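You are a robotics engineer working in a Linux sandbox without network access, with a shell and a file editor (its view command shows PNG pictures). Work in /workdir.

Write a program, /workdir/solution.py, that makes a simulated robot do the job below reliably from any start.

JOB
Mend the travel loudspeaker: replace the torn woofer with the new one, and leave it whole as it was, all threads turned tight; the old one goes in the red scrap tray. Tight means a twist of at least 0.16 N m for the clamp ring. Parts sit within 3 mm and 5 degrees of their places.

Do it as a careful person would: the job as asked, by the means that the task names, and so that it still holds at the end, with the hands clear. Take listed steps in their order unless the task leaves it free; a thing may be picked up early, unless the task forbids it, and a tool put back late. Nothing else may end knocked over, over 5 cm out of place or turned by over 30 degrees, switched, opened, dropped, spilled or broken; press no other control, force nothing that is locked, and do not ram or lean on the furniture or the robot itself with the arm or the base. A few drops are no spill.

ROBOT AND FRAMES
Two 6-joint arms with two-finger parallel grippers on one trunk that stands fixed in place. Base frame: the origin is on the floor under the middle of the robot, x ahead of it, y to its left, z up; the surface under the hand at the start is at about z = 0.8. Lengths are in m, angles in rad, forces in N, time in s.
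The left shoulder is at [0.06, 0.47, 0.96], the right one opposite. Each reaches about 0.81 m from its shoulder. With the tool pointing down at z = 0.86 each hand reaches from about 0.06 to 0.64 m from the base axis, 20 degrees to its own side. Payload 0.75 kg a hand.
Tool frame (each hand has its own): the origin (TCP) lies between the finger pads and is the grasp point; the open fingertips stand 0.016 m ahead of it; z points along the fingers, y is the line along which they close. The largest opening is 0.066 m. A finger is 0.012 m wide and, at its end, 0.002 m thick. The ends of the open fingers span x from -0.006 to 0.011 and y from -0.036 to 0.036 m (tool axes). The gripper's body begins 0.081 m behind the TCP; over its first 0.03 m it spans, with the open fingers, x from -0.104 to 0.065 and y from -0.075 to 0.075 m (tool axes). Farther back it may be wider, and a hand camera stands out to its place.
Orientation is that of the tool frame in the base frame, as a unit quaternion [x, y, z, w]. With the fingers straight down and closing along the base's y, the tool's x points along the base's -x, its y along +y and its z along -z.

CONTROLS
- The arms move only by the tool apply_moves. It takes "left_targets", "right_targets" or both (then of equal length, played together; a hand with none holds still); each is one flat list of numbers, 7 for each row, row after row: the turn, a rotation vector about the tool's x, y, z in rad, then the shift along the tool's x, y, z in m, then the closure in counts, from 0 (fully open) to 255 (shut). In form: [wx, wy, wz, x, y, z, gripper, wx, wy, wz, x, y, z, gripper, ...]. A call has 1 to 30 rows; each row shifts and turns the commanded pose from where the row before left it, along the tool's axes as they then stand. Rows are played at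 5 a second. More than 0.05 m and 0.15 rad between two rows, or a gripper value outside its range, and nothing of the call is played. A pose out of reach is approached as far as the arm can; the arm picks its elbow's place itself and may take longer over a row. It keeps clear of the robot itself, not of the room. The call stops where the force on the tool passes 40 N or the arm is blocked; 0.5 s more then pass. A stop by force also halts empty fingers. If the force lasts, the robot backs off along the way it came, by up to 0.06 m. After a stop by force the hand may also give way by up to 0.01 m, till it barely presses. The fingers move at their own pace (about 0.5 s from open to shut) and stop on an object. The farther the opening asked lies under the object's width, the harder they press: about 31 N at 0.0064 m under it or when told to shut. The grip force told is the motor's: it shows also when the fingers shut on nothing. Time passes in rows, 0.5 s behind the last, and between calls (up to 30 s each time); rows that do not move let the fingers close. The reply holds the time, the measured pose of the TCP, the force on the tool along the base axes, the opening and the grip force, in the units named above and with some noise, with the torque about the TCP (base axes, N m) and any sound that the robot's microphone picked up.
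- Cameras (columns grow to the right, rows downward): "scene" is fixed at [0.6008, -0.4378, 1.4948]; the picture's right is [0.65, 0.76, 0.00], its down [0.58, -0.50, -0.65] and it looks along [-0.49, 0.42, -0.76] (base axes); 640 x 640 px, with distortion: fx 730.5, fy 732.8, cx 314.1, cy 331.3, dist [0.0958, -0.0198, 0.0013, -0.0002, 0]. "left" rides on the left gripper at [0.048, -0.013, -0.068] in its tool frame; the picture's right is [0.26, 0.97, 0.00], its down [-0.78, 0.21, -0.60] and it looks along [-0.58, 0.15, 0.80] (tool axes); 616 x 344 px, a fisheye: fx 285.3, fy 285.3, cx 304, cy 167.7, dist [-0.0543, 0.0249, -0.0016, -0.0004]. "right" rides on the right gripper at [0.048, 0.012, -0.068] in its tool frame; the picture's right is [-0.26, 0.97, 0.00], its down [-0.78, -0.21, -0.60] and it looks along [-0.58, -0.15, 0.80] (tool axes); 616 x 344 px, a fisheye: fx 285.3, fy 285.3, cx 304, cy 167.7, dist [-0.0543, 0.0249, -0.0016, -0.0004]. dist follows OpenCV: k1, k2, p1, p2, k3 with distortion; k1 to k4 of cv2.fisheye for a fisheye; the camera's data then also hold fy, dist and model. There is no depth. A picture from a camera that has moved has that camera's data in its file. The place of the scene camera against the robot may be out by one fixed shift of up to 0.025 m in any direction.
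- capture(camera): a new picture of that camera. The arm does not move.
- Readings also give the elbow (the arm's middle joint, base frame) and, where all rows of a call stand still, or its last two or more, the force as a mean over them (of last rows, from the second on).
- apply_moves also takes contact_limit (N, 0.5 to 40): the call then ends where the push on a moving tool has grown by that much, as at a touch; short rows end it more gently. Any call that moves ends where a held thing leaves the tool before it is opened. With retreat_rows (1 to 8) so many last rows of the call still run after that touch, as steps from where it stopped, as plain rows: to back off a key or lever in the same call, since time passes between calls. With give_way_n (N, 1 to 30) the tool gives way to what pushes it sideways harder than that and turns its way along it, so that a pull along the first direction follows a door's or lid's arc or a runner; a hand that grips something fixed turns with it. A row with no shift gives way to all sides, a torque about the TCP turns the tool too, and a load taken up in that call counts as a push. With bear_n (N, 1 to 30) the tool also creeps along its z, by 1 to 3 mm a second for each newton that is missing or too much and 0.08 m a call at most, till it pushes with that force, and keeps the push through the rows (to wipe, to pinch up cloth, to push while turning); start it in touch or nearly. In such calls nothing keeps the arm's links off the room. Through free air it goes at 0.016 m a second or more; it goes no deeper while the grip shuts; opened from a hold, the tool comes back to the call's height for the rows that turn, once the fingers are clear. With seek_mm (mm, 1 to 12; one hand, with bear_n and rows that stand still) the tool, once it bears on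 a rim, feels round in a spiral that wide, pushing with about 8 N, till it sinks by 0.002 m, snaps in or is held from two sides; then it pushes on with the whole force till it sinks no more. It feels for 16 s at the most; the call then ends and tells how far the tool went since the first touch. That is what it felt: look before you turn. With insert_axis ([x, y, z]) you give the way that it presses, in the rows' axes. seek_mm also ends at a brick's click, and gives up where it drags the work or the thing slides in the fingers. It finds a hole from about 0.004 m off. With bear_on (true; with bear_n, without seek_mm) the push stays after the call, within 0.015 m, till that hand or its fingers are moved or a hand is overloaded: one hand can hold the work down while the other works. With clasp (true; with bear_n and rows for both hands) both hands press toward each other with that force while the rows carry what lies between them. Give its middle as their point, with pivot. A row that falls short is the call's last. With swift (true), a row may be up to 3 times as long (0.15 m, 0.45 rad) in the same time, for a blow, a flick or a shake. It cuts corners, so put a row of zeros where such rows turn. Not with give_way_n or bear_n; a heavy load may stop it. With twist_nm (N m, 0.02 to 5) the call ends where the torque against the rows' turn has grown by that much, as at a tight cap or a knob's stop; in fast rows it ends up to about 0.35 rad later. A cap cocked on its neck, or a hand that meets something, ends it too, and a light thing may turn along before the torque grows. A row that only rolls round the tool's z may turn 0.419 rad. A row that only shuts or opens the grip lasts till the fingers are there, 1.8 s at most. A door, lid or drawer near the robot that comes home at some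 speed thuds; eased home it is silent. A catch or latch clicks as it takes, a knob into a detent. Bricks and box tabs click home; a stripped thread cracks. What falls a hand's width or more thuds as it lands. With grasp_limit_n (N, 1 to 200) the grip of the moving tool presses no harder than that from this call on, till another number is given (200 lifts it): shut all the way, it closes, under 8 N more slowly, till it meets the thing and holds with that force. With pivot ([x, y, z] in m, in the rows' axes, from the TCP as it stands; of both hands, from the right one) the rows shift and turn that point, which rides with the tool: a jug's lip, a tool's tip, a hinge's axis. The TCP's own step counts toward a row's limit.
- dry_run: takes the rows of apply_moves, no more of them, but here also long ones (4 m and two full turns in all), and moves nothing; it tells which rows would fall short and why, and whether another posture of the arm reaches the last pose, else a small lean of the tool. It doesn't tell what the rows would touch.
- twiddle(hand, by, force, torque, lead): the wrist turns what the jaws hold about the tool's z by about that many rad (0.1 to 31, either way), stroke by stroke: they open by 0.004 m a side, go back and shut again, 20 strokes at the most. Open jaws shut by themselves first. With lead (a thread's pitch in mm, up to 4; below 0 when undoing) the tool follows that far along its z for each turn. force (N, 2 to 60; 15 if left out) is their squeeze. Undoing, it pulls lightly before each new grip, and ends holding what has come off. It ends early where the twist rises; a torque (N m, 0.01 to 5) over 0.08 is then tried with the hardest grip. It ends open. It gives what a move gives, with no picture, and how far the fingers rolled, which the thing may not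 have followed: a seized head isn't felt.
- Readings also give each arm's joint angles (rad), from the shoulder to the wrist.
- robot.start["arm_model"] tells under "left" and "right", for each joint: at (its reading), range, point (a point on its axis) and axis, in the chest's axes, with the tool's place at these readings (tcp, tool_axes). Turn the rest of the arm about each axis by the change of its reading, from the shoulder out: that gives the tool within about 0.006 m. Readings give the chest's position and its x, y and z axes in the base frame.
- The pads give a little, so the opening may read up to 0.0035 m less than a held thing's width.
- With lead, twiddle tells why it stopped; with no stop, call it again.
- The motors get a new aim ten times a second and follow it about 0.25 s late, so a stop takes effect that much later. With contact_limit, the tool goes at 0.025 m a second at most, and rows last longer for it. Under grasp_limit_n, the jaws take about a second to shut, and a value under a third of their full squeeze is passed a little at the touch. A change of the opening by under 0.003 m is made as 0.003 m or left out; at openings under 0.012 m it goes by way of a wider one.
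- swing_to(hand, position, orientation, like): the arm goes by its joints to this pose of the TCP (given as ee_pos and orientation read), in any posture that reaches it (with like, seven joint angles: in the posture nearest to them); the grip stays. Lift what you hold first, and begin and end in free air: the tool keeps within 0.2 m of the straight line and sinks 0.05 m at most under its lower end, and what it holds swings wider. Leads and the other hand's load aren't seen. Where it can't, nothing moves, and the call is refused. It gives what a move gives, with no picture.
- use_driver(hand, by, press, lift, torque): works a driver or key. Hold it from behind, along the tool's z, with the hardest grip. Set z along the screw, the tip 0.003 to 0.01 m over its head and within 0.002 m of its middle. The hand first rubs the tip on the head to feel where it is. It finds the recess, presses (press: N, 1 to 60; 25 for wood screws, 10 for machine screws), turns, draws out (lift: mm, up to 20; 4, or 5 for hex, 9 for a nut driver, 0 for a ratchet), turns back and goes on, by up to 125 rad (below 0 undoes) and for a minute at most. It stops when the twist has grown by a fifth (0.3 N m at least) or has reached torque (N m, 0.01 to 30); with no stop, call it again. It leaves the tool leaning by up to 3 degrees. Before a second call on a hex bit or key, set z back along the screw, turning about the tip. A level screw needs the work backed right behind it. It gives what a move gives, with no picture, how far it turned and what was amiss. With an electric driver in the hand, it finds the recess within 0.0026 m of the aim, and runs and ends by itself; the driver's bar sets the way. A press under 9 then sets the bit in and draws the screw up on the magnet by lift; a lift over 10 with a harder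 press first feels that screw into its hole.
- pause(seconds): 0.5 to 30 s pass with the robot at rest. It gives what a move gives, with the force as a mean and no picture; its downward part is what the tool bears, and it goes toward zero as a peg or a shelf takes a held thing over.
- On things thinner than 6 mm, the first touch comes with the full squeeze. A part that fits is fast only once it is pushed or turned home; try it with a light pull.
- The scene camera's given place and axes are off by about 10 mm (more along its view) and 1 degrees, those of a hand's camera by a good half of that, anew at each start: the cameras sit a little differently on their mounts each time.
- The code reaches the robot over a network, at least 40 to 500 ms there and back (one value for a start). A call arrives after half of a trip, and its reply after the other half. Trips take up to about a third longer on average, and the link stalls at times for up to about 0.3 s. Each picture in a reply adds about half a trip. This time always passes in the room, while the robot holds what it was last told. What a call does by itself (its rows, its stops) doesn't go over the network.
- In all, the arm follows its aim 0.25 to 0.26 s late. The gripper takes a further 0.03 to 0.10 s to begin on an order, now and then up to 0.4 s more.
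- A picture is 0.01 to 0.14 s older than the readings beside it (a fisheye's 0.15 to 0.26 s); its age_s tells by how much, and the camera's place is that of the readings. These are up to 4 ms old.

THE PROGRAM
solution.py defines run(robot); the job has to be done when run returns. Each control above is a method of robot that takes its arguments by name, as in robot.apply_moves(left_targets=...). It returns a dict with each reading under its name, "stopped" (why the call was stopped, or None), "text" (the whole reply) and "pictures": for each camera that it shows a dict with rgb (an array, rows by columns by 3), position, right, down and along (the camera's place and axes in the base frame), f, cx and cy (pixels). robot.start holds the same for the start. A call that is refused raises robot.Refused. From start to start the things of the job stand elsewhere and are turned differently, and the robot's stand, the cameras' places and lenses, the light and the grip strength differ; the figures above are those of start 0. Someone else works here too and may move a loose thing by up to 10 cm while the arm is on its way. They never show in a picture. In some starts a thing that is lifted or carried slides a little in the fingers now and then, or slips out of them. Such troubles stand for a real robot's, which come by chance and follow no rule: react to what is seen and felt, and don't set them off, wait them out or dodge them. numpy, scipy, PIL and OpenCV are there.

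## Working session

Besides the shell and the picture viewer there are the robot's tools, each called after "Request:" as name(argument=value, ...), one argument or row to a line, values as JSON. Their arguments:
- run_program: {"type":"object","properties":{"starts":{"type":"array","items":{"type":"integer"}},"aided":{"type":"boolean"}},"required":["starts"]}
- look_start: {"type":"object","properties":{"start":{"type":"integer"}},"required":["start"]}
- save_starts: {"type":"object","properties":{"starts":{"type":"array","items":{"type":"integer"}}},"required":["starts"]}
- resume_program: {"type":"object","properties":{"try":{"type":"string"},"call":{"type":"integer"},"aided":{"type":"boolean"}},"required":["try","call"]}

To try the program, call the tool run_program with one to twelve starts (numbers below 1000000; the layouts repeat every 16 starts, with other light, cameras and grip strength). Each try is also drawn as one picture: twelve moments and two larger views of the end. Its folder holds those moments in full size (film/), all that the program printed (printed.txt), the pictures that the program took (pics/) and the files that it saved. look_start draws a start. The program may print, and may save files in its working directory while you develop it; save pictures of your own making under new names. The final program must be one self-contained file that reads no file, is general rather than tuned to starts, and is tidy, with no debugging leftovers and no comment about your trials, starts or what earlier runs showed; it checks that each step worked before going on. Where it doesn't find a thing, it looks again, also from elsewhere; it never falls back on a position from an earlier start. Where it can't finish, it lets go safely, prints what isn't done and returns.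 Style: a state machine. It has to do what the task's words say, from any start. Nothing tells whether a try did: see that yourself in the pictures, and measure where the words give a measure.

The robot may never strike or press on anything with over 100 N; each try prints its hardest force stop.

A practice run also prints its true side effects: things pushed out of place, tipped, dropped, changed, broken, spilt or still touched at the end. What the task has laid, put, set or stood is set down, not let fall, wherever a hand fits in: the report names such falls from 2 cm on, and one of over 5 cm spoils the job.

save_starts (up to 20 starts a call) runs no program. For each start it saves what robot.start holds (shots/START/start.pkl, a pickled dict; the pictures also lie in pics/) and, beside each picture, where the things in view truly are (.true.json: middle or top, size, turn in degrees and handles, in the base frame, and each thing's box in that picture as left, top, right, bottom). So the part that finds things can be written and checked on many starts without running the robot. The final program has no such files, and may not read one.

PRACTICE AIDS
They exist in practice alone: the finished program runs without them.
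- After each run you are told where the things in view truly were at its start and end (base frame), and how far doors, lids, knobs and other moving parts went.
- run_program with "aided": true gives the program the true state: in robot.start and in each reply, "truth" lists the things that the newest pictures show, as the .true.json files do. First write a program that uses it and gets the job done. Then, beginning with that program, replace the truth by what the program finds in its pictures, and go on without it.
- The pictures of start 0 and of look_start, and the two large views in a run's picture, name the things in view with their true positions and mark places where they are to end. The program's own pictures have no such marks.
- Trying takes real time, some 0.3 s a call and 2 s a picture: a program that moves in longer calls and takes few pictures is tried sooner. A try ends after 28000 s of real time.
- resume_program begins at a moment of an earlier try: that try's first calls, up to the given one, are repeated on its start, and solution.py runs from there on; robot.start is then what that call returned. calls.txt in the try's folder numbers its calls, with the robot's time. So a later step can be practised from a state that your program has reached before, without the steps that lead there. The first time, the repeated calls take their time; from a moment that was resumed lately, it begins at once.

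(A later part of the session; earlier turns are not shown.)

```bash
cd /workdir; cat dev/src/30_things.py dev/src/35_strays.py
```

```text
# ---------------------------------------------------------------- the loudspeaker's case
# Its frame stands on the bench under the woofer's axis, with x toward the label.

CASE_ENDS = (-0.035, 0.097)
CASE_HALF_WIDTH = 0.031
CASE_CORNER = 0.0092
CASE_TOP = 0.042
CASE_BEVEL = 0.0018
CASE_FOOT = 0.005
LABEL = (0.035, 0.093, -0.008, 0.026)
CASE_MIDDLE = X * 0.031


def rounded_rim(x0, x1, half_width, corner):
    """Points round a rectangle with rounded corners, and their outward normals."""
    x0, x1, y = x0 + corner, x1 - corner, half_width - corner
    corners = np.array([[x1, y, 0], [x0, y, 0], [x0, -y, 0], [x1, -y, 0]])
    cores, normals = [], []
    for index in range(4):
        first, last = corners[index], corners[(index + 1) % 4]
        for share in np.linspace(0, 1, 8)[1:-1]:
            cores.append(first)
            normals.append(about_z((index + share) * np.pi / 2)[:, 0])
        for share in np.linspace(0, 1, int(np.linalg.norm(last - first) / 0.0024)):
            cores.append(first + share * (last - first))
            normals.append(about_z((index + 1) * np.pi / 2)[:, 0])
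    return np.array(cores) + np.array(normals) * corner, np.array(normals)


def label_rim():
    x0, x1, y0, y1 = LABEL
    corners = np.array([[x1, y1, CASE_TOP], [x0, y1, CASE_TOP], [x0, y0, CASE_TOP], [x1, y0, CASE_TOP]])
    points, normals = [], []
    for index, count in enumerate((30, 18, 30, 18)):
        first, last = corners[index], corners[(index + 1) % 4]
        points.append(first + np.linspace(0.06, 0.94, count)[:, None] * (last - first))
        normals.append(np.tile(np.cross(Z, unit(last - first)), (count, 1)))
    return np.concatenate(points), np.concatenate(normals)


def case_outline(outermost, screens=()):
    """The case's silhouette and its label's border, less what its outermost part and the parts in `screens` hide."""
    rim, rim_normals = rounded_rim(*CASE_ENDS, CASE_HALF_WIDTH, CASE_CORNER)
    label, label_normals = label_rim()

    def outline(view, frame):
        eye = apply(inverse(frame), view.frame[:3, 3])
        aside = ((eye - rim) * rim_normals).sum(1)
        slope = np.arctan2(np.maximum(-aside, 0), eye[2] - CASE_TOP)[:, None]
        top = rim + Z * CASE_TOP + CASE_BEVEL * ((np.cos(slope) - 1) * rim_normals + (np.sin(slope) - 1) * Z)
        points = np.r_[np.where(aside[:, None] > 0, rim + Z * CASE_FOOT, top), label]
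        normals = np.r_[rim_normals, label_normals]
        hidden = behind(eye, points, pose(), outermost.radius + 0.002, CASE_TOP + 0.002, outermost.seat + 0.004)
        for part, top in screens:
            hidden |= behind(eye, points, inverse(frame) @ top, part.radius + 0.002, -part.height - 0.001, 0.001)
        points, normals = points[~hidden], normals[~hidden]
        return [Contour(points, np.cross(Z, normals), normals, view.colour[..., 0], view.teal, view.pale, blind=view.dark)]
    return outline


def turned_about(frame, point, yaw):
    return frame @ pose(point) @ flat_pose(0, 0, 0, yaw) @ pose(-point)


def search_case(view, outline, guess, reach, height, yaw):
    """Find the case within about `reach`, `height` (m) and `yaw` (rad) of the guess."""
    frames = [turned_about(guess, CASE_MIDDLE, angle) for angle in span(yaw, 0.09)]
    shifts = grid(span(reach, 0.005), span(reach, 0.005), span(height, 0.012))
    frame = search_outline(view, frames, outline, shifts, 0.004)
    frames = [turned_about(frame, CASE_MIDDLE, angle) for angle in span(0.06, 0.03)]
    shifts = grid(span(0.006, 0.0015), span(0.006, 0.0015), span(min(height, 0.008), 0.004))
    return search_outline(view, frames, outline, shifts, 0.0018)


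def find_case(view, outline):
    """The case anywhere in the picture, from its teal patches."""
    patches = cv2.morphologyEx((view.teal > 0.5).astype(np.uint8), cv2.MORPH_CLOSE, np.ones((7, 7)))
    _, _, stats, centres = cv2.connectedComponentsWithStats(patches)
    found = []
    for index in 1 + np.argsort(-stats[1:, cv2.CC_STAT_AREA])[:5]:
        place = view.on_level(centres[index], TABLE + 0.03)
        if stats[index, cv2.CC_STAT_AREA] < 150 or not in_work_area(place):
            continue
        guess = flat_pose(*place[:2], TABLE) @ pose(-CASE_MIDDLE)
        start = search_case(view, outline, guess, 0.04, 0.0, np.pi)
        seen = fit_outline(view, start, outline, spread(0.02, 0.02, 1.5, 8))
        if seen and seen.support >= 70:
            found.append(seen)
    return max(found, key=lambda seen: seen.support, default=None)


def in_work_area(place):
    return 0.12 < place[0] < 0.75 and abs(place[1]) < 0.55


# ---------------------------------------------------------------- the loose parts
# Their frames stand at the middle of their top face.

@dataclass(frozen=True)
class Part:
    name: str
    radius: float
    height: float
    seat: float = 0.0       # the height of its top over the bench, when it is in its place
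    grip: float = 0.0       # how far below its top the fingertips take it


GRILLE = Part("grille", 0.029, 0.0205, 0.0625, 0.0165)
RING = Part("clamp ring", 0.0255, 0.016, 0.059, 0.012)
TORN = Part("torn woofer", 0.02, 0.025, 0.056, 0.0055)
NEW = Part("new woofer", 0.02, 0.025, 0.056, 0.0065)
TRAY = Part("scrap tray", 0.05, 0.024)
SPEAKER = Part("loudspeaker", 0.066, CASE_TOP)
NECK = Part("neck", 0.022, 0.006, 0.048, 0.0045)
TRAY_FLOOR = 0.004
THREAD_LENGTH = 0.0045
THREAD_PITCH = 0.0015
ROUND = circle(72)


def facing(view, frame, points, normals):
    """Which points of an upright wall face the camera."""
    return ((apply(inverse(frame), view.frame[:3, 3]) - points) * normals).sum(1) > 0


def wall_outline(view, frame, rim, normals, depth, *images):
    """A wall's silhouette: its top edge on the far side, its foot on the near side."""
    points = rim - Z * depth * facing(view, frame, rim, normals)[:, None]
    return Contour(points, np.cross(Z, normals), normals, *images)


def circle_outline(radius, depth, *images, normals=ROUND):
    return Contour(normals * radius - Z * depth, np.cross(Z, normals), normals, *images)


def ring_outline(view, frame):
    """Those edges of the ring's top face behind which no wall shows: the far rim, and the near side of the hole."""
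    far = ROUND[~facing(view, frame, ROUND * 0.04, ROUND)]
    near = ROUND[facing(view, frame, ROUND * 0.0, ROUND)]
    return [circle_outline(RING.radius, 0.0, -view.warmth, view.orange, 1 - view.orange, normals=far),
            circle_outline(0.0172, 0.0, view.warmth, 1 - view.orange, view.orange, normals=near)]


def new_outline(view, frame):
    return [circle_outline(0.01425, 0.0015, -view.warmth, view.yellow, 1 - view.yellow)]


def tray_outline(view, frame):
    rim, normals = rounded_rim(-TRAY.radius, TRAY.radius, TRAY.radius, 0.008)
    return [wall_outline(view, frame, rim, normals, TRAY.height - 0.002, -view.warmth, view.red, 1 - view.red)]


OUTLINES = {RING: ring_outline, NEW: new_outline, TRAY: tray_outline}


def see_part(view, part, guess, reach, height=0.001, tilt=1.0):
    """The part within `reach` of the guess, at about its height (m) and tilt (degrees); or None."""
    if part is GRILLE:
        return see_grille(view, guess, reach) or see_grille(view, guess, reach, bright=True)
    outline, start = OUTLINES[part], guess
    turns, fine = (span(np.pi / 4, 0.13), 0.003) if part is TRAY else ([0.0], 0.0015)
    for wide, step, width in ((reach, 2.4 * fine, 1.4 * fine), (min(reach, 0.006), 0.8 * fine, fine)):
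        shifts = grid(span(wide, step), span(wide, step), span(2 * height, 0.005) if height > 0.002 else [0.0])
        shifts = shifts[view.shows(view.pixels(start[:3, 3] + shifts), -20)]
        if not len(shifts):
            return None
        start = search_outline(view, [start @ flat_pose(0, 0, 0, yaw) for yaw in turns], outline, shifts, width)
        turns = np.array(turns)[abs(np.array(turns)) < 0.01]
    best = None
    for shift in np.r_[[0 * X], circle(4) * 0.003]:
        seen = fit_outline(view, shifted(start, shift), outline, spread(0.01, height, tilt, 10))
        if seen and (not best or seen.support > best.support):
            best = seen
        if best and best.share > 0.8:
            break
    return best if best and best.support >= 36 and best.share > (0.7 if part is RING else 0.55) else None


def spot_part(view, part, height):
    """Sightings of the part anywhere in the picture, standing upright with its top at that height."""
    if part is GRILLE:
        blue = view.colour[..., 2]
        marks = cv2.blur(cv2.morphologyEx(blue, cv2.MORPH_BLACKHAT, np.ones((7, 7))) * view.neutral, (15, 15)) > 0.07
    else:
        marks = {RING: view.orange, NEW: view.yellow, TRAY: view.red}[part] > 0.5
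    _, _, stats, centres = cv2.connectedComponentsWithStats(marks.astype(np.uint8))
    found = []
    for index in 1 + np.argsort(-stats[1:, cv2.CC_STAT_AREA])[:20]:
        place = view.on_level(centres[index], height)
        size = (part.radius * view.focal[0] / np.linalg.norm(place - view.frame[:3, 3])) ** 2 * np.pi
        if in_work_area(place) and 0.12 < stats[index, cv2.CC_STAT_AREA] / size < 3:
            found.append(see_part(view, part, pose(place), 0.8 * part.radius))
    return sorted(filter(None, found), key=lambda seen: -seen.support)


# ---------------------------------------------------------------- the grille's holes

HOLE_PITCH = 0.0042
HOLE_REACH = 5.8
SIXTH = np.exp(1j * np.pi / 3)
LATTICE = grid(np.arange(-14, 15), np.arange(-14, 15)) @ [1, SIXTH]


def hole_spots(view, bright):
    """The middles of dark spots; with `bright`, also of those through which the bench shines."""
    blue = view.rgb[..., 2]
    if bright:
        face = cv2.medianBlur(view.rgb.astype(np.uint8), 17).astype(np.float32)
        depth = ndimage.gaussian_filter(np.minimum(abs(view.rgb - face).max(2) / (face.max(2) + 12), 0.3), 1.3) * 2.5
    else:
        around = cv2.morphologyEx(blue, cv2.MORPH_CLOSE, cv2.getStructuringElement(cv2.MORPH_ELLIPSE, (11, 11)))
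        depth = ndimage.gaussian_filter((around - blue) / (around + 12), 0.5)
    peaks = np.argwhere((depth == ndimage.maximum_filter(depth, 5)) & (depth > 0.22))
    spots, window = peaks[:, ::-1].astype(float), grid(span(3, 0.5), span(3, 0.5))
    window = window[np.linalg.norm(window, axis=1) <= 3]
    for _ in range(4):
        values = sample(depth, spots[:, None] + window)
        weight = np.clip(values - 0.5 * values.max(1, keepdims=True), 1e-9, None)
        spots += weight @ window / weight.sum(1, keepdims=True)
    return spots[view.shows(spots, 4)]


def number_holes(places):
    """Lattice coordinates of spots given as complex places, and which spots lie on the lattice."""
    steps = places[:, None] - places
    close = (abs(steps) > 0.55 * HOLE_PITCH) & (abs(steps) < 1.4 * HOLE_PITCH)
    order = (close * (steps / (abs(steps) + 1e-9)) ** 6).sum(1)
    order = (abs(steps) < 2.5 * HOLE_PITCH) @ order
    seed = abs(order).argmax()
    if abs(order[seed]) < 25:
        return None
    near = abs(steps[seed]) < 2.5 * HOLE_PITCH
    guess = (places - places[seed]) / (abs(steps)[near][close[near]].mean() * np.exp(1j * np.angle(order[seed]) / 6))
    x, y = guess.real, guess.imag
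    for radius in (1.9, 3.2, 5, 8, 12):
        numbers = LATTICE[abs(guess[:, None] - LATTICE).argmin(1)]
        good = (abs(guess - numbers) < 0.28) & (abs(numbers) < radius)
        terms = np.stack([x * 0 + 1, x, y] + ([x * x, x * y, y * y] if radius > 4 else []), 1)
        guess = terms @ np.linalg.lstsq(terms[good], numbers[good], rcond=None)[0]
    good = (abs(guess - numbers) < 0.2) & ((close & good).sum(1) >= 2)
    counts = (abs(numbers[good, None] - LATTICE) < HOLE_REACH).sum(0)
    if np.sort(counts)[-2] > counts.max() - 2:
        return None
    numbers = numbers - LATTICE[counts.argmax()]
    return numbers, good & (abs(numbers) < HOLE_REACH)


def see_grille(view, guess, reach, bright=False):
    """The grille's pose from its holes, at the one of its six equal turns nearest the guess."""
    spots = hole_spots(view, bright)
    back = inverse(guess)
    eye, rays = apply(back, view.frame[:3, 3]), view.rays(spots) @ back[:3, :3].T
    places = (eye + rays * eye[2] / np.maximum(-rays[:, 2:], 1e-3))[:, :2] @ [1, 1j]
    near = abs(places) < HOLE_REACH * HOLE_PITCH + reach
    numbered = number_holes(places[near]) if near.sum() >= 40 else None
    if numbered is None:
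        return None
    numbers, good = numbered
    numbers, places, spots = numbers[good], places[near][good], spots[near][good]
    scale, middle = np.polyfit(numbers, places, 1)
    numbers = numbers * np.exp(1j * (np.angle(scale) - wrap(np.angle(scale), np.pi / 3))) * HOLE_PITCH
    holes = np.repeat(np.c_[numbers.real, numbers.imag, np.zeros(len(numbers))], 2, axis=0)
    frame = guess @ flat_pose(middle.real, middle.imag, 0, wrap(np.angle(scale), np.pi / 3))
    for cutoff in (40, 4, 1.2):
        frame, covariance, miss = adjust(view, frame, frame, spread(1, 1, 90, 90), apply(frame, holes),
                                         np.tile(np.eye(2), (len(spots), 1)), np.repeat(spots, 2, axis=0), cutoff, 0.0)
    support = int((np.linalg.norm(miss.reshape(-1, 2), axis=1) < 0.7).sum())
    return Sighting(frame, covariance / 16, support, support / 121) if support >= 50 else None


# ---------------------------------------------------------------- parts in any pose
# A part is a solid of revolution. Each band of its profile runs on to a corner (radius, depth in mm) and has a look.

WOOFER_BODY = [(20, 0, "black"), (20, 6, "black"), (14, 15, "black"), (13, 15.2, "metal"), (13, 24.8, "metal"), (0, 25, "metal")]
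PROFILES = {GRILLE: [(0, 0.2, None), (25, 0, "holes"), (29, 0.2, "metal"), (29, 20.5, "metal"), (27, 20.3, "metal"),
                     (27, 2, "metal"), (0, 1.8, "holes")],
            RING: [(17.2, 0.2, None), (25.5, 0, "orange"), (25.5, 16, "knurl"), (22.4, 15.8, "orange"), (22.4, 3.2, "knurl"),
                   (17.2, 3, "knurl"), (17.2, 0.2, "knurl")],
            NEW: [(0, 0, None), (5.7, 1.7, "black"), (14.25, 1.5, "yellow"), *WOOFER_BODY],
            TORN: [(0, 1.7, None), (15, 1.5, "paper"), *WOOFER_BODY]}
MAGNET_RADIUS = 0.013
RESTING_LEVELS = TABLE + np.array([0, TRAY_FLOOR, CASE_TOP])
RESTING_TILTS = np.radians([0, 67, 90, 180])
MAP_STEP = 0.004
MAP_SHAPE = (140, 260)
MAP = grid(*(np.arange(count) * MAP_STEP for count in MAP_SHAPE), [0.0]) + [0.16, -0.52, TABLE]     # points all over the bench


def evidence(view, look):
    """For each pixel, how far it speaks for (up to 1) or against (down to -1) a surface with that look."""
    brightness = view.smooth.max(0)
    if look in ("orange", "yellow"):
        return 2 * getattr(view, look) - 1
    if look == "knurl":
        return np.maximum(2 * view.orange - 1, view.dull * (1 - view.teal) * (1 - view.red) - 1.1)
    if look == "holes":
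        blue = view.colour[..., 2]
        spots = cv2.morphologyEx(blue, cv2.MORPH_BLACKHAT, np.ones((9, 9))) / (cv2.dilate(blue, np.ones((9, 9))) + 0.1)
        return 2 * ramp(cv2.blur(spots, (11, 11)), 0.03, 0.1) * (1 - view.teal) * (1 - view.red) - 1
    plain = ramp(view.saturation, 0.45, 0.3) * (1 - view.teal)
    if look == "black":
        return 2 * plain * ramp(brightness, 0.75, 0.35) - 1
    if look == "paper":
        return plain * (1 + 0.6 * ramp(brightness, 0.95, 0.75)) - 1
    return plain * (0.7 + 0.45 * ramp(brightness, 1.0, 0.8)) - 1


def first_band(profile, eyes, rays):
    """The number of the band that each ray meets first, or 0; eyes and rays are in the part's frame, in mm."""
    (ex, ey, ez), (rx, ry, rz) = np.moveaxis(eyes, -1, 0), np.moveaxis(rays, -1, 0)
    flat, cross, aside = rx * rx + ry * ry, ex * rx + ey * ry, ex * ex + ey * ey
    nearest, band = np.full(rx.shape, np.inf), np.zeros(rx.shape, int)
    for index, ((r0, d0, _), (r1, d1, _)) in enumerate(zip(profile, profile[1:]), 1):
        slope = (r1 - r0) / (d0 - d1)
        radius, growth = r0 + slope * (ez + d0), slope * rz
        a, b = flat - growth * growth, cross - radius * growth
        square = b * b - a * (aside - radius * radius)
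        root = np.sqrt(np.abs(square))
        for distance in ((-b - root) / a, (-b + root) / a):
            hit = (square > 0) & (distance < nearest) & (abs(ez + distance * rz + (d0 + d1) / 2) < abs(d1 - d0) / 2)
            nearest[hit], band[hit] = distance[hit], index
    return band


def axes_along(up):
    """Axes with this z, and with a level y; for one direction or a stack of them."""
    side = unit(np.cross(Z, up) + Y * 1e-9)
    return np.stack([np.cross(side, up), side, up], -1)


def extent(part, up):
    """How far the part reaches below and above the middle of its top face, when its axis points along `up`."""
    radii, depths = np.array([corner[:2] for corner in PROFILES[part]]).T * 1e-3
    rise, lean = np.asarray(up)[..., 2:], np.linalg.norm(np.asarray(up)[..., :2], axis=-1, keepdims=True)
    return (radii * lean + depths * rise).max(-1), (radii * lean - depths * rise).max(-1)


def middle_of(part, frame):
    return apply(frame, -Z * part.height / 2)


def upright(frame):
    return tilt_of(frame) < np.radians(12)


def on_case(part, frame):
    return frame[2, 3] - extent(part, frame[:3, 2])[0] > TABLE + 0.028


def resting(part, point, tilt=0.0):
    """The poses, all round, in which the part rests on the point with that tilt."""
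    poses = []
    for heading in HEADINGS[::1 if tilt else 2]:
        axes = about_z(heading) @ about_y(tilt)
        poses.append(pose(point + axes[:, 2] * [1, 1, 0] * part.height / 2 + Z * extent(part, axes[:, 2])[0], axes))
    return poses


class Window:
    """A square bundle of a view's rays round a point, with what each ray's pixel says for each band of a part."""

    def __init__(self, view, part, point, half, count=34):
        self.eye, self.profile, self.shape = view.frame[:3, 3], PROFILES[part], (count, count)
        offsets = grid(*[np.linspace(-half, half, count)] * 2, [0.0])
        points = apply(pose(point, axes_along(unit(point - self.eye))), offsets)
        self.rays, pixels = unit(points - self.eye), view.pixels(points)
        blur = 0.4 * np.linalg.norm(pixels[count * (count + 1) // 2] - pixels[count * (count + 1) // 2 + 1])
        votes = {look: sample(cv2.GaussianBlur(evidence(view, look), (0, 0), blur), pixels) * view.shows(pixels)
                 for _, _, look in self.profile[1:]}
        self.votes = np.array([0 * pixels[:, 0]] + [votes[look] for _, _, look in self.profile[1:]])
        self.votes *= (2 * half / count / part.radius) ** 2 / np.pi

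    def bands(self, tops, axes):
        eyes = np.einsum("hi,hij->hj", self.eye - tops, axes)[:, None] * 1e3
        return first_band(self.profile, eyes, self.rays @ axes)

    def score(self, tops, axes):
        return self.votes[self.bands(tops, axes), np.arange(len(self.rays))].sum(1)

    def contrast(self, frame):
        """How much more the pixels that the part covers look like it than those round it."""
        bands = self.bands(frame[None, :3, 3], frame[None, :3, :3])[0]
        inside = bands > 0
        halo = ndimage.binary_dilation(inside.reshape(self.shape), iterations=3).ravel() & ~inside
        if not (inside.any() and halo.any()):
            return 0.0
        return (self.votes[bands, np.arange(len(bands))][inside].mean() - max(0.0, self.votes[1:, halo].mean(1).max())) / abs(self.votes).max()


def locate(views, part, guess, reach, tilt=np.pi):
    """The pose within about `reach` (m) and `tilt` (rad) of the guess that best explains the views, or None."""
    random, count = np.random.default_rng(0), 240
    middles, ups = middle_of(part, guess)[None], guess[None, :3, 2]
    for stage in range(9):
        wide, shrink = stage < 3, 0.72 ** stage
        if stage in (0, 3):
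            windows = [Window(view, part, middles[0], 1.3 * part.radius + (reach if wide else 0.006)) for view in views]
        picks = random.integers(len(middles), size=count * (3 if stage == 0 and tilt > 1 else 1))
        middles = np.r_[middles, middles[picks] + random.normal(0, 0.4 * reach * shrink, (len(picks), 3))]
        ups = np.r_[ups, unit(ups[picks] + random.normal(0, tilt if stage == 0 else min(tilt, 0.5) * shrink, (len(picks), 3)))]
        tops = middles + ups * part.height / 2
        foot = tops[:, 2] - extent(part, ups)[0]
        afloat = np.minimum(abs(foot[:, None] - RESTING_LEVELS).min(1), 0.01) + 3 * np.maximum(TABLE - 0.003 - foot, 0)
        leaning = np.minimum(abs(np.arccos(ups[:, 2:].clip(-1, 1)) - RESTING_TILTS).min(1), 0.25)
        score = np.mean([window.score(tops, axes_along(ups)) for window in windows], axis=0) - 6 * afloat - 0.15 * leaning
        best = np.argsort(-score)[:max(5, 30 - 5 * stage)]
        middles, ups = middles[best], ups[best]
    frame = placed(middles[0], axes_along(ups[0]), -Z * part.height / 2)
    return frame if np.mean([window.contrast(frame) for window in windows]) > 0.3 else None


def likely_places(view, part):
    """Points on the bench at which the view shows a patch of the part's size and look, the clearest first."""
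    points = MAP + Z * 0.015
    pixels = view.pixels(points)
    looks = {GRILLE: ["holes"], RING: ["orange"], NEW: ["black", "yellow"], TORN: ["black"]}[part]
    image = cv2.GaussianBlur(np.max([evidence(view, look) for look in looks], axis=0), (0, 0), 1.0)
    shown = view.shows(pixels).reshape(MAP_SHAPE).astype(float)
    plan, size = sample(image, pixels).reshape(MAP_SHAPE) * shown, part.radius / MAP_STEP
    inner, outer = (ndimage.gaussian_filter(plan, width) / (ndimage.gaussian_filter(shown, width) + 0.05)
                    for width in (0.7 * size, 2 * size))
    patch = (inner - outer) * shown
    peaks = np.flatnonzero((patch == ndimage.maximum_filter(patch, int(2 * size))) & (patch > 0.25))
    return points[peaks[np.argsort(-patch.ravel()[peaks])]]
```

```bash
cd /workdir; cat dev/src/40_arm.py dev/src/45_space.py dev/src/50_cell.py
```

```text
# ---------------------------------------------------------------- the arms

FRICTION_BAND = np.array([2.5, 18.5, 4.5, 2.5, 4.5, 3.0]) * 1e-3   # how far a joint trails its aim
LEAST_STEP = np.array([1.5, 3.0, 2.0, 2.0, 2.0, 6.0]) * 1e-3
STIFFNESS = np.array([130.0, 150.0, 370.0, 40.0, 95.0, 40.0])      # N m per rad
WRIST_ROLL = np.eye(6)[5]
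WIDEST = 0.066


class Trouble(Exception):
    """A step did not work; the job goes on from what is then seen."""


class Arm:
    """One arm: its readings, the error of those readings, and moves that allow for joint friction."""

    def __init__(self, robot, name, start):
        self.robot, self.name = robot, name
        self.side = 1 if name == "left" else -1
        self.signs = np.array([-self.side, 1, 1, -self.side, 1, -self.side])
        shoulder = np.array(start["arm_model"][name]["point"][1]) @ np.array(start["chest axes"])
        self.chain = Chain(shoulder + start["chest position"])
        self.error = np.zeros(9)        # joint offsets, then a shift of the whole arm
        self.other = None
        self.closure = 0.0
        self.heard = ""
        self.read(start)
        self.aim = self.q.copy()
        self.stated_mount = inverse(self.chain.forward(self.q)) @ View(start["pictures"][name]).frame
        self.mount = self.stated_mount

    def read(self, reply):
        self.q = np.delete(reply[self.name + "_joint angles"], 2) * self.signs
        self.refine(pose(reply[self.name + "_ee_pos"], Rotation.from_quat(reply[self.name + "_orientation"]).as_matrix()))
        self.opening = reply[self.name + "_grip_width"]
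        self.force = np.array(reply[self.name + "_force"])
        self.torque = np.array(reply[self.name + "_ft_torque"])

    def refine(self, read_tool):
        """The stated tool pose is steadier than the stated joint angles."""
        weight = np.array([1, 1, 1, 0.2, 0.2, 0.2])
        rows = self.chain.jacobian(self.q) * weight[:, None]
        miss = gap(read_tool, self.chain.forward(self.q)) * weight
        self.q = self.q + np.linalg.solve(rows.T @ rows + 1e-4 * np.eye(6), rows.T @ miss)

    def tool(self, q=None):
        """Where the tool truly is at these joint readings."""
        return shifted(self.chain.forward((self.q if q is None else q) + self.error[:6]), self.error[6:])

    def joints_for(self, tool, near=None):
        """The joint readings at which the tool truly has that pose, or None."""
        q = self.chain.solve(shifted(tool, -self.error[6:]), None if near is None else near + self.error[:6])
        return None if q is None else q - self.error[:6]

    def sag(self, q):
        lever = np.linalg.norm((self.chain.forward(q)[:3, 3] - self.chain.shoulder)[:2])
        return np.array([0, 0.047 * lever, 0.007, 0, 0, 0])

    def picture(self):
        picture = self.robot.capture(camera=self.name)["pictures"][self.name]
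        self.refine(View(picture).frame @ inverse(self.stated_mount))
        return picture

    def look(self):
        picture = self.picture()
        return View(picture, self.tool() @ self.mount)

    def command(self, method, **arguments):
        reply = getattr(self.robot, method)(**arguments)
        self.read(reply)
        self.other.read(reply)
        self.heard += str(reply.get("heard") or "")
        return reply

    def anchor(self, aim):
        """Command these joint aims outright; rows are relative, and their small errors add up."""
        aim = np.clip(aim, JOINT_LOW + 0.02, JOINT_HIGH - 0.02)
        tool = self.chain.forward(aim)
        try:
            self.command("swing_to", hand=self.name, position=tool[:3, 3].tolist(),
                         orientation=Rotation.from_matrix(tool[:3, :3]).as_quat().tolist(),
                         like=np.insert(aim * self.signs, 2, 0.0).tolist())
            self.aim = aim
        except self.robot.Refused:      # a swing wants more room round the other hand than rows do
            self.play([aim])

    def relax(self):
        """Command the pose at which the arm is at rest where it stands."""
        self.anchor(self.q - self.sag(self.q))

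    def play(self, aims, rest=0, **options):
        """Send the commanded pose through these joint aims; tells whether the twist limit ended the move."""
        aims = list(aims) + [aims[-1]] * rest
        rows, last, ends = [], self.aim, []
        for aim in aims:
            step = gap(self.chain.forward(aim), self.chain.forward(last))
            count = int(max(np.linalg.norm(step[:3]) / 0.045, abs(aim - last).max() / 0.14, np.linalg.norm(step[3:]) / 0.14)) + 1
            if np.allclose(aim[:5], last[:5], rtol=0, atol=1e-9):
                count = int(abs(aim[5] - last[5]) / 0.3) + 1
            ends += list(np.linspace(last, aim, count + 1)[1:])
            last = aim
        for first, second in zip([self.aim] + ends, ends):
            step = inverse(self.chain.forward(first)) @ self.chain.forward(second)
            rows.append([*turn_vector(step[:3, :3]), *step[:3, 3], self.closure])
        for index in range(0, len(rows), 30):
            targets = {self.name + "_targets": np.ravel(rows[index:index + 30]).tolist()}
            reply = self.command("apply_moves", **targets, **options)
            self.aim = ends[index:index + 30][-1]
            if reply["stopped"]:
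                self.aim, self.other.aim = self.q.copy(), self.other.q.copy()
                if "torque" in reply["stopped"]:
                    self.relax()
                    return True
                raise Trouble(f"the {self.name} arm was {reply['stopped'].split(';')[0]}")
            if "out of reach" in reply["text"]:
                raise Trouble(f"the {self.name} arm fell short")
        return False

    def follow(self, path, rest=0):
        """Take the joints along the path, each aimed ahead by the band in which friction holds it."""
        lead, last, aims = np.zeros(6), self.q, []
        for q in path:
            moves = abs(q - last) > LEAST_STEP
            lead, last = np.where(moves, np.sign(q - last) * FRICTION_BAND, lead), np.where(moves, q, last)
            if not aims and len(path) > 1:
                aims.append(self.q + lead - self.sag(self.q))
            aims.append(q + lead - self.sag(q))
        self.play(aims, rest)

    def line(self, tool, step=0.02, start=None):
        """Joint readings along a straight way to that pose, or None where the arm can't follow it."""
        q = self.q if start is None else start
        first = self.tool(q)
        way = gap(tool, first)
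        count = int(max(np.linalg.norm(way[:3]) / step, np.linalg.norm(way[3:]) / 0.12)) + 1
        path = []
        for share in np.linspace(0, 1, count + 1)[1:]:
            q = self.joints_for(nudge(first, way * share), q)
            if joint_room(q) < 0.02:
                return None
            path.append(q)
        return path

    def move(self, tool, step=0.02, rest=0):
        path = self.line(tool, step)
        if path is None:
            raise Trouble(f"the {self.name} arm can't reach its next pose")
        self.follow(path, rest)

    def settle(self, tool, across=0.001, height=0.0015):
        """Move to the pose and trim, with as few joints as will do, until the tool is there."""
        self.anchor(self.aim)
        self.move(tool, step=0.004, rest=1)
        allowed = np.r_[across, across, height, np.radians([0.9, 0.9, 2.0])]
        lead, last, calm = np.zeros(6), np.zeros(6), False
        for slack in np.r_[np.ones(8), np.linspace(1, 2.5, 14)]:
            miss = gap(tool, self.tool()) / allowed
            there = max(np.hypot(*miss[:2]), abs(miss[2]), np.hypot(*miss[3:5]), abs(miss[5])) < slack + 0.25 * calm
            if there and calm:
                return
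            if there:       # a joint that is still aimed ahead would creep on
                neutral = self.q - self.sag(self.q)
                self.play([np.clip(self.aim, neutral - FRICTION_BAND / 2, neutral + FRICTION_BAND / 2)], rest=1)
            else:
                step = self.trim(self.chain.jacobian(self.q + self.error[:6]) / allowed[:, None], miss)
                lead = np.where(step * last > 0, lead + 0.6 * step, 0.8 * np.sign(step) * FRICTION_BAND)
                self.play([self.q + step + lead - self.sag(self.q)], rest=1)
                last = step
            calm = there
        raise Trouble(f"the {self.name} hand doesn't get to its place")

    @staticmethod
    def trim(rows, miss):
        """The joint step that best makes up the miss, given that each joint it moves adds its own scatter."""
        def outcome(used):
            step = np.zeros(6)
            step[used] = np.linalg.lstsq(rows[:, used], miss, rcond=None)[0]
            return ((rows @ step - miss) ** 2).sum() + 0.4 * ((rows * LEAST_STEP)[:, used] ** 2).sum(), step
        choices = grid(*[[False, True]] * 6)[1:]
        return min(map(outcome, choices), key=lambda found: found[0])[1]

    def set_opening(self, opening, force=200):
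        self.closure = float(np.clip(255 * (1 - opening / WIDEST), 0, 255))
        self.play([self.aim], grasp_limit_n=force)

    def grip(self):
        """Shut the fingers softly, so that they centre what they meet, and then firmly."""
        self.set_opening(0.0, force=4)
        self.play([self.aim], rest=1, grasp_limit_n=200)

    def release(self):
        """Open by degrees and with a light downward push, so that nothing drops or is jolted."""
        self.push(-Z * 3)
        self.set_opening(min(self.opening + 0.004, WIDEST))
        self.set_opening(WIDEST)

    def holds(self, part):
        radii = (part.radius, MAGNET_RADIUS) if part in (NEW, TORN) else (part.radius,)
        return self.closure > 0 and any(abs(self.opening + 0.0015 - 2 * radius) < 0.003 for radius in radii)

    def push(self, force, point=None, torques=(0 * Z,)):
        """Make the tool, which something holds where it is, push with that force, through each of the torques."""
        give = self.chain.jacobian(self.q + self.error[:6], point).T / STIFFNESS[:, None]
        self.play([self.q - self.sag(self.q) + give @ np.r_[force, torque] for torque in torques], rest=1)

    def roll_to(self, angle):
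        self.play([self.aim + WRIST_ROLL * (angle - self.q[5])], rest=1)

    def roll_friction(self):
        """The twist that the wrist reads when it rolls clockwise in free air."""
        readings = []
        for _ in range(5):
            self.play([self.aim + WRIST_ROLL * 0.03], rest=1)
            readings.append(self.torque @ -self.tool()[:3, 2])
        return max(*readings, 0.0)

    def screw(self, centre, angle, step=0.13, **options):
        """Turn the hand clockwise about the upright through `centre`, keeping up its push."""
        tool, q, aims = self.tool(), self.q, []
        for turned in np.linspace(0, angle, int(abs(angle) / step) + 2)[1:]:
            q = self.joints_for(pose(centre) @ flat_pose(0, 0, 0, -turned) @ pose(-centre) @ tool, q)
            if joint_room(q) < 0.02:
                raise Trouble(f"the {self.name} arm can't follow the turn")
            aims.append(self.aim + q - self.q)
        return self.play(aims, rest=1, **options)


# ---------------------------------------------------------------- room for the hands

TIP = np.array([0.0037, 0.0, 0.016])
TIP_CORNERS = np.array([[-0.001, 0.0, 0.016], [0.0085, 0.0, 0.016]])


@dataclass
class Solid:
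    """An upright block with rounded corners."""
    owner: object
    frame: np.ndarray
    half: tuple
    corner: float
    top: float

    def distance(self, points):
        """How far the points are from its outline, as seen from above."""
        local = apply(inverse(self.frame), points)[..., :2]
        return np.linalg.norm(np.maximum(abs(local) - self.half, 0), axis=-1) - self.corner


def hand_balls(opening, camera):
    """Balls (x, y, z, radius) that cover the hand, in the tool frame; the four near the fingertips come last."""
    half = opening / 2
    body = [(0, -0.05, -0.105, 0.032), (0, 0, -0.105, 0.036), (0, 0.05, -0.105, 0.032), (0, 0, -0.155, 0.04),
            (0, 0, -0.205, 0.042), (-0.075, 0, -0.12, 0.038), (camera[0] + 0.006, camera[1], camera[2] - 0.008, 0.018)]
    finger = [(0.002, 0.016, -0.058, 0.027), (0.002, 0.009, -0.027, 0.016), (0.003, 0.004, -0.006, 0.009),
              (0.0037, 0.001, 0.011, 0.005)]
    return np.array(body + [(x, side * (half + y), z, r) for x, y, z, r in finger for side in (-1, 1)])


def arm_balls(arm, q, opening):
    tool, points, _ = arm.chain.links(q + arm.error[:6])
    balls = hand_balls(opening, arm.mount[:3, 3])
    links = np.r_[np.linspace(points[1], points[2], 5), np.linspace(points[2], points[3], 6)[1:-1]]
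    centres = np.r_[links, apply(tool, balls[:, :3])] + arm.error[6:]
    return np.c_[centres, np.r_[np.full(len(links), 0.045), balls[:, 3]]]


def ball_gap(first, second):
    """The least gap between two sets of balls; either may be a stack of sets."""
    offsets = first[..., :, None, :] - second[..., None, :, :]
    radii = first[..., :, None, 3] + second[..., None, :, 3]
    return (np.linalg.norm(offsets[..., :3], axis=-1) - radii).min((-1, -2))


def solid_gap(balls, solids):
    gaps = [np.hypot(np.maximum(solid.distance(balls[:, :3]), 0), np.maximum(balls[:, 2] - solid.top, 0)) for solid in solids]
    return (np.min(gaps, axis=0) - balls[:, 3]).min()


def lift_needed(balls, solids, floor, margin):
    """How far the balls must rise to be above the floor, and clear of the solids by the margin."""
    lift = floor + balls[:, 3] - balls[:, 2]
    for solid in solids:
        overlap = (balls[:, 3] + margin) ** 2 - np.maximum(solid.distance(balls[:, :3]), 0) ** 2
        lift = np.maximum(lift, np.where(overlap > 0, solid.top + np.sqrt(abs(overlap)) - balls[:, 2], 0))
    return max(lift.max(), 0.0)


def hand_axes(heading, lean):
    """Fingers down and closing level, their tips leaning toward the heading."""
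    return about_z(heading) @ about_y(np.pi - lean)


def heading_of(tool):
    return np.arctan2(-tool[0, 1], tool[1, 1])


def lowest_corner(axes, up=Z):
    return TIP_CORNERS[(TIP_CORNERS @ (up @ axes)).argmin()]


def grasp_pose(part, frame, axes, across=0.003):
    """The tool's pose when it holds the part by the end that faces it, `across` along the pads' width."""
    face, up = frame[:3, 3], frame[:3, 2]
    if up @ axes[:, 2] > 0:
        face, up = face - up * part.height, -up
    pad = np.array([across, 0.0, TIP[2] - part.grip / 2])
    return placed(face - up * (part.grip + (lowest_corner(axes, up) - pad) @ (up @ axes)), axes, pad)


def held_frame(tool, frame):
    """The part's frame in the tool's. One that isn't upright counts as turned with its y along the tool's."""
    held = inverse(tool) @ frame
    return held if upright(frame) else held @ flat_pose(0, 0, 0, wrap(np.arctan2(-held[1, 0], held[1, 1]), np.pi))


def posture_ok(q, margin=0.1):
    return joint_room(q) > margin and q[2] > JOINT_LOW[2] + 0.3 and q[4] > 0.3 and abs(q[3]) < 1.5


# ---------------------------------------------------------------- what is known of the arms and the bench

ERROR_SPREAD = np.r_[np.radians([2.5, 1.0, 1.5, 3.5, 3.5, 3.0]), 0.004, 0.004, 0.003]
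ROBOT_BASE = Solid(None, pose(), (0.2, 0.65), 0.0, TABLE + 0.035)


class Place(Enum):
    CASE = "seated in the speaker"
    BENCH = "on the bench, or loose on the speaker"
    TRAY = "in the tray"
    HAND = "in a hand"
    UNKNOWN = "out of sight"


class Cell:
    """Where the things are, and one Kalman filter over both arms' reading errors and the case's place."""

    def __init__(self, robot):
        self.robot = robot
        self.left, self.right = self.hands = [Hand(self, name) for name in ("left", "right")]
        self.left.other, self.right.other = self.right, self.left
        self.case = None
        self.doubt = np.diag(np.r_[ERROR_SPREAD, ERROR_SPREAD, 0.02, 0.02, 0.05] ** 2)
        self.where = dict.fromkeys((SPEAKER, NEW, TRAY), Place.UNKNOWN) | dict.fromkeys((GRILLE, RING, TORN), Place.CASE)
        self.frames = {}
        self.handled = {RING}
        self.bare = np.zeros(len(MAP), bool)

    def case_may_have_moved(self, distance):
        self.doubt[18:, 18:] += np.diag([distance, distance, distance * 8]) ** 2

    def learn(self, arm, seen):
        """Take in a sighting of the case; returns the case's pose as that arm now places it."""
        in_tool = inverse(arm.tool()) @ seen.frame
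        first = 9 * self.hands.index(arm)
        rows = np.zeros((6, 21))
        rows[:, first:first + 6] = -arm.chain.jacobian(arm.q + arm.error[:6], seen.frame[:3, 3])
        rows[:3, first + 6:first + 9] = -np.eye(3)
        rows[[0, 1, 5], [18, 19, 20]] = 1
        noise = seen.covariance + np.diag(spread(0.0005, 0.0005, 0.2, 0.25) ** 2)
        self.doubt[first:first + 9, first:first + 9] += np.diag((0.03 * ERROR_SPREAD) ** 2)
        miss = gap(seen.frame, self.case)
        if miss @ np.linalg.solve(rows @ self.doubt @ rows.T + noise, miss) > 30:
            self.case_may_have_moved(0.1)
        total = rows @ self.doubt @ rows.T + noise
        if miss @ np.linalg.solve(total, miss) < 40:
            gain = self.doubt @ rows.T @ np.linalg.inv(total)
            change = gain @ miss
            self.doubt = self.doubt - gain @ rows @ self.doubt
            self.left.error, self.right.error = self.left.error + change[:9], self.right.error + change[9:18]
            self.case = nudge(self.case, np.array([*change[18:20], 0, 0, 0, change[20]]))
        return arm.tool() @ in_tool

    def case_outline(self, screens=()):
        return case_outline(self.outermost(), screens)

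    def measure_case(self, view, reach, screens=()):
        """The best sighting of the case at its known place, else within about `reach`, else anywhere in the view."""
        outline = self.case_outline(screens)
        known = fit_outline(view, self.case, outline, spread(0.004, 0.003, 1.0, 3))
        searched = search_case(view, outline, self.case, reach, min(reach, 0.024), 8 * reach)
        fits = [known, fit_outline(view, searched, outline, spread(0.01, 0.25 * reach, 90 * reach, 6))]
        if not any(fit and fit.share > 0.55 for fit in fits):
            fits.append(find_case(view, outline))
        fits = [fit for fit in fits if fit and fit.share > 0.4 and fit.support >= (30 if fit is known else 50)]
        seen = max(fits, key=lambda fit: fit.support * (1.25 if fit is known else 1), default=None)
        grille = seen and self.untouched(GRILLE) and see_grille(view, seen.frame @ pose(Z * GRILLE.seat), 0.012)
        if grille:
            foot = grille.frame @ pose(-Z * GRILLE.seat)
            foot = foot @ flat_pose(0, 0, 0, yaw_of(inverse(foot) @ seen.frame))
            tilt = np.degrees(np.sqrt(grille.covariance[3, 3] + grille.covariance[4, 4]))
            firm = fit_outline(view, foot, outline, spread(0.0003, 0.0003, tilt, 3), (3.5, 2.5))
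            if firm and firm.support > 0.8 * seen.support:
                return firm
        return seen if seen and np.linalg.eigvalsh(seen.covariance[:3, :3]).max() < 0.0025 ** 2 else None

    def sight_case(self, arm, view, reach=0.012, screens=()):
        """The case's pose as measured in this view, whose own pose is brought up to date; or None."""
        seen = self.measure_case(view, reach, screens)
        if seen is None:
            return None
        neck = self.learn(arm, seen) @ pose(Z * NECK.seat)
        view.frame = arm.tool() @ arm.mount
        arm.sightings += 1
        return levelled(neck) @ pose(-Z * NECK.seat)

    def scene(self):
        """A view from the scene camera, set right by the case where that shows in it."""
        view = View(self.robot.capture(camera="scene")["pictures"]["scene"])
        seen = find_case(view, self.case_outline()) if self.where[SPEAKER] is Place.BENCH else None
        if seen and np.linalg.norm(gap(self.case, seen.frame)[:3]) < 0.06:
            view.frame = shifted(view.frame, gap(self.case, seen.frame)[:3])
        return view

    def lose(self, part):
        self.where[part] = Place.UNKNOWN
        raise Trouble(f"the {part.name} is not where it was")

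    def untouched(self, part):
        """Whether the part still sits in the case exactly as it was found."""
        return self.where[part] is Place.CASE and part not in self.handled

    def outermost(self):
        """The part that covers the others in the case."""
        return next((part for part in (GRILLE, RING, TORN, NEW) if self.where[part] is Place.CASE), NECK)

    def seat(self, part):
        return self.case @ pose(Z * part.seat)

    def frame_of(self, part):
        """Where the part was last known to be, or None."""
        if part is SPEAKER:
            return self.case
        return self.seat(part) if part is NECK or self.where[part] is Place.CASE else self.frames.get(part)

    def note(self, part, frame):
        """Keep in mind that the part lies there, out of its seat."""
        if part is SPEAKER:
            self.where[part], self.case = Place.BENCH, flat_pose(*frame[:2, 3], TABLE, yaw_of(frame))
            self.case_may_have_moved(0.02)
            return
        in_tray = part is not TRAY and self.in_tray(middle_of(part, frame)) and not on_case(part, frame)
        self.where[part] = Place.TRAY if in_tray else Place.BENCH
        if part is TRAY or (upright(frame) and not on_case(part, frame)):
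            frame = flat_pose(*frame[:2, 3], TABLE + part.height + TRAY_FLOOR * in_tray, yaw_of(frame))
        self.frames[part] = frame

    def astray(self, part):
        """Whether the part has fallen over, or lies loose on the speaker."""
        return (self.where[part] in (Place.BENCH, Place.TRAY)
                and (not upright(self.frames[part]) or on_case(part, self.frames[part])))

    def taken(self, point, part):
        """Whether some other part is known to lie at the point."""
        return any(apart(point, self.frames[other][:3, 3]) < 0.025 for other in (GRILLE, RING, TORN, NEW)
                   if other is not part and self.where[other] in (Place.BENCH, Place.TRAY))

    def spot(self, view, part):
        """A sighting of the part standing anywhere on the bench, or None."""
        return next((seen for seen in spot_part(view, part, TABLE + part.height)
                     if part is TRAY or not self.taken(seen.frame[:3, 3], part)), None)

    def notice(self, view):
        """Bring the places of the tray and the new woofer up to date, where they stand in this view."""
        for part in (TRAY, NEW):
            if self.where[part] in (Place.BENCH, Place.UNKNOWN) and part not in self.handled:
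                if seen := self.spot(view, part):
                    self.note(part, seen.frame)

    def in_tray(self, point):
        return TRAY in self.frames and abs(apply(inverse(self.frames[TRAY]), point)[:2]).max() < TRAY.radius

    def solids(self, without=()):
        found = [ROBOT_BASE]
        if self.case is not None:
            outer = self.outermost()
            half = (np.diff(CASE_ENDS)[0] / 2 - CASE_CORNER, CASE_HALF_WIDTH - CASE_CORNER)
            found += [Solid(SPEAKER, self.case @ pose(CASE_MIDDLE), half, CASE_CORNER, TABLE + CASE_TOP + 0.002),
                      Solid(NECK, self.case, (0, 0), outer.radius, TABLE + outer.seat + THREAD_LENGTH * (outer is RING))]
        for part, frame in self.frames.items():
            if part is TRAY and self.where[part] is Place.BENCH:
                found += [Solid(TRAY, frame @ flat_pose(0, 0, 0, side) @ pose(X * 0.048), (0, 0.048), 0.002, frame[2, 3])
                          for side in np.arange(4) * np.pi / 2]
            elif self.where[part] in (Place.BENCH, Place.TRAY):
                top = frame[2, 3] + extent(part, frame[:3, 2])[1]
                found.append(Solid(part, pose(middle_of(part, frame)), (0, 0), part.radius + 0.004 * self.astray(part), top))
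        return [solid for solid in found if solid.owner not in without]

    def obstacles(self, part, frame):
        """What a hand has to keep clear of, when it holds the part there."""
        if apart(frame[:3, 3], self.case[:3, 3]) < 0.02:
            return self.solids([part, SPEAKER, NECK])
        return self.solids([part, SPEAKER] if on_case(part, frame) else [part])

    def map_bench(self, view):
        """Mark as bare bench what looks bright and colourless in this view."""
        pixels = view.pixels(MAP)
        sight = MAP - view.frame[:3, 3]
        near = view.shows(pixels) & (np.linalg.norm(sight, axis=1) < 3 * view.frame[2, 3] - 3 * TABLE)
        self.bare |= near & (sample(view.smooth.min(0) * view.neutral, pixels) > 0.72)

    def bare_radius(self, bare):
        """For each place of the map, how far the bench is bare all round it."""
        bare = ndimage.binary_closing(bare.reshape(MAP_SHAPE))
        return ndimage.distance_transform_edt(bare).ravel() * MAP_STEP

    def free_spots(self, part, hands):
        """Places where the part can be set down for these hands, the handiest first."""
        room = np.min([solid.distance(MAP) for solid in self.solids([part])], axis=0) - part.radius
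        bare = self.bare_radius(self.bare) - part.radius
        cost = apart(MAP, self.case[:3, 3]) + 3 * np.maximum(0.035 - room, 0) + 3 * np.maximum(0.02 - bare, 0)
        cost += 3 * np.maximum(0.05 + part.radius - ROBOT_BASE.distance(MAP), 0)
        for hand in hands:
            cost += 2 * np.maximum(hand.stretch(MAP) - 0.53, 0)
        cost[(room < 0.015) | (bare < 0.004)] = np.inf
        while np.isfinite(cost.min()):
            spot = MAP[cost.argmin()]
            cost[apart(MAP, spot) < 0.02] = np.inf
            if not self.in_tray(spot):
                yield spot
```

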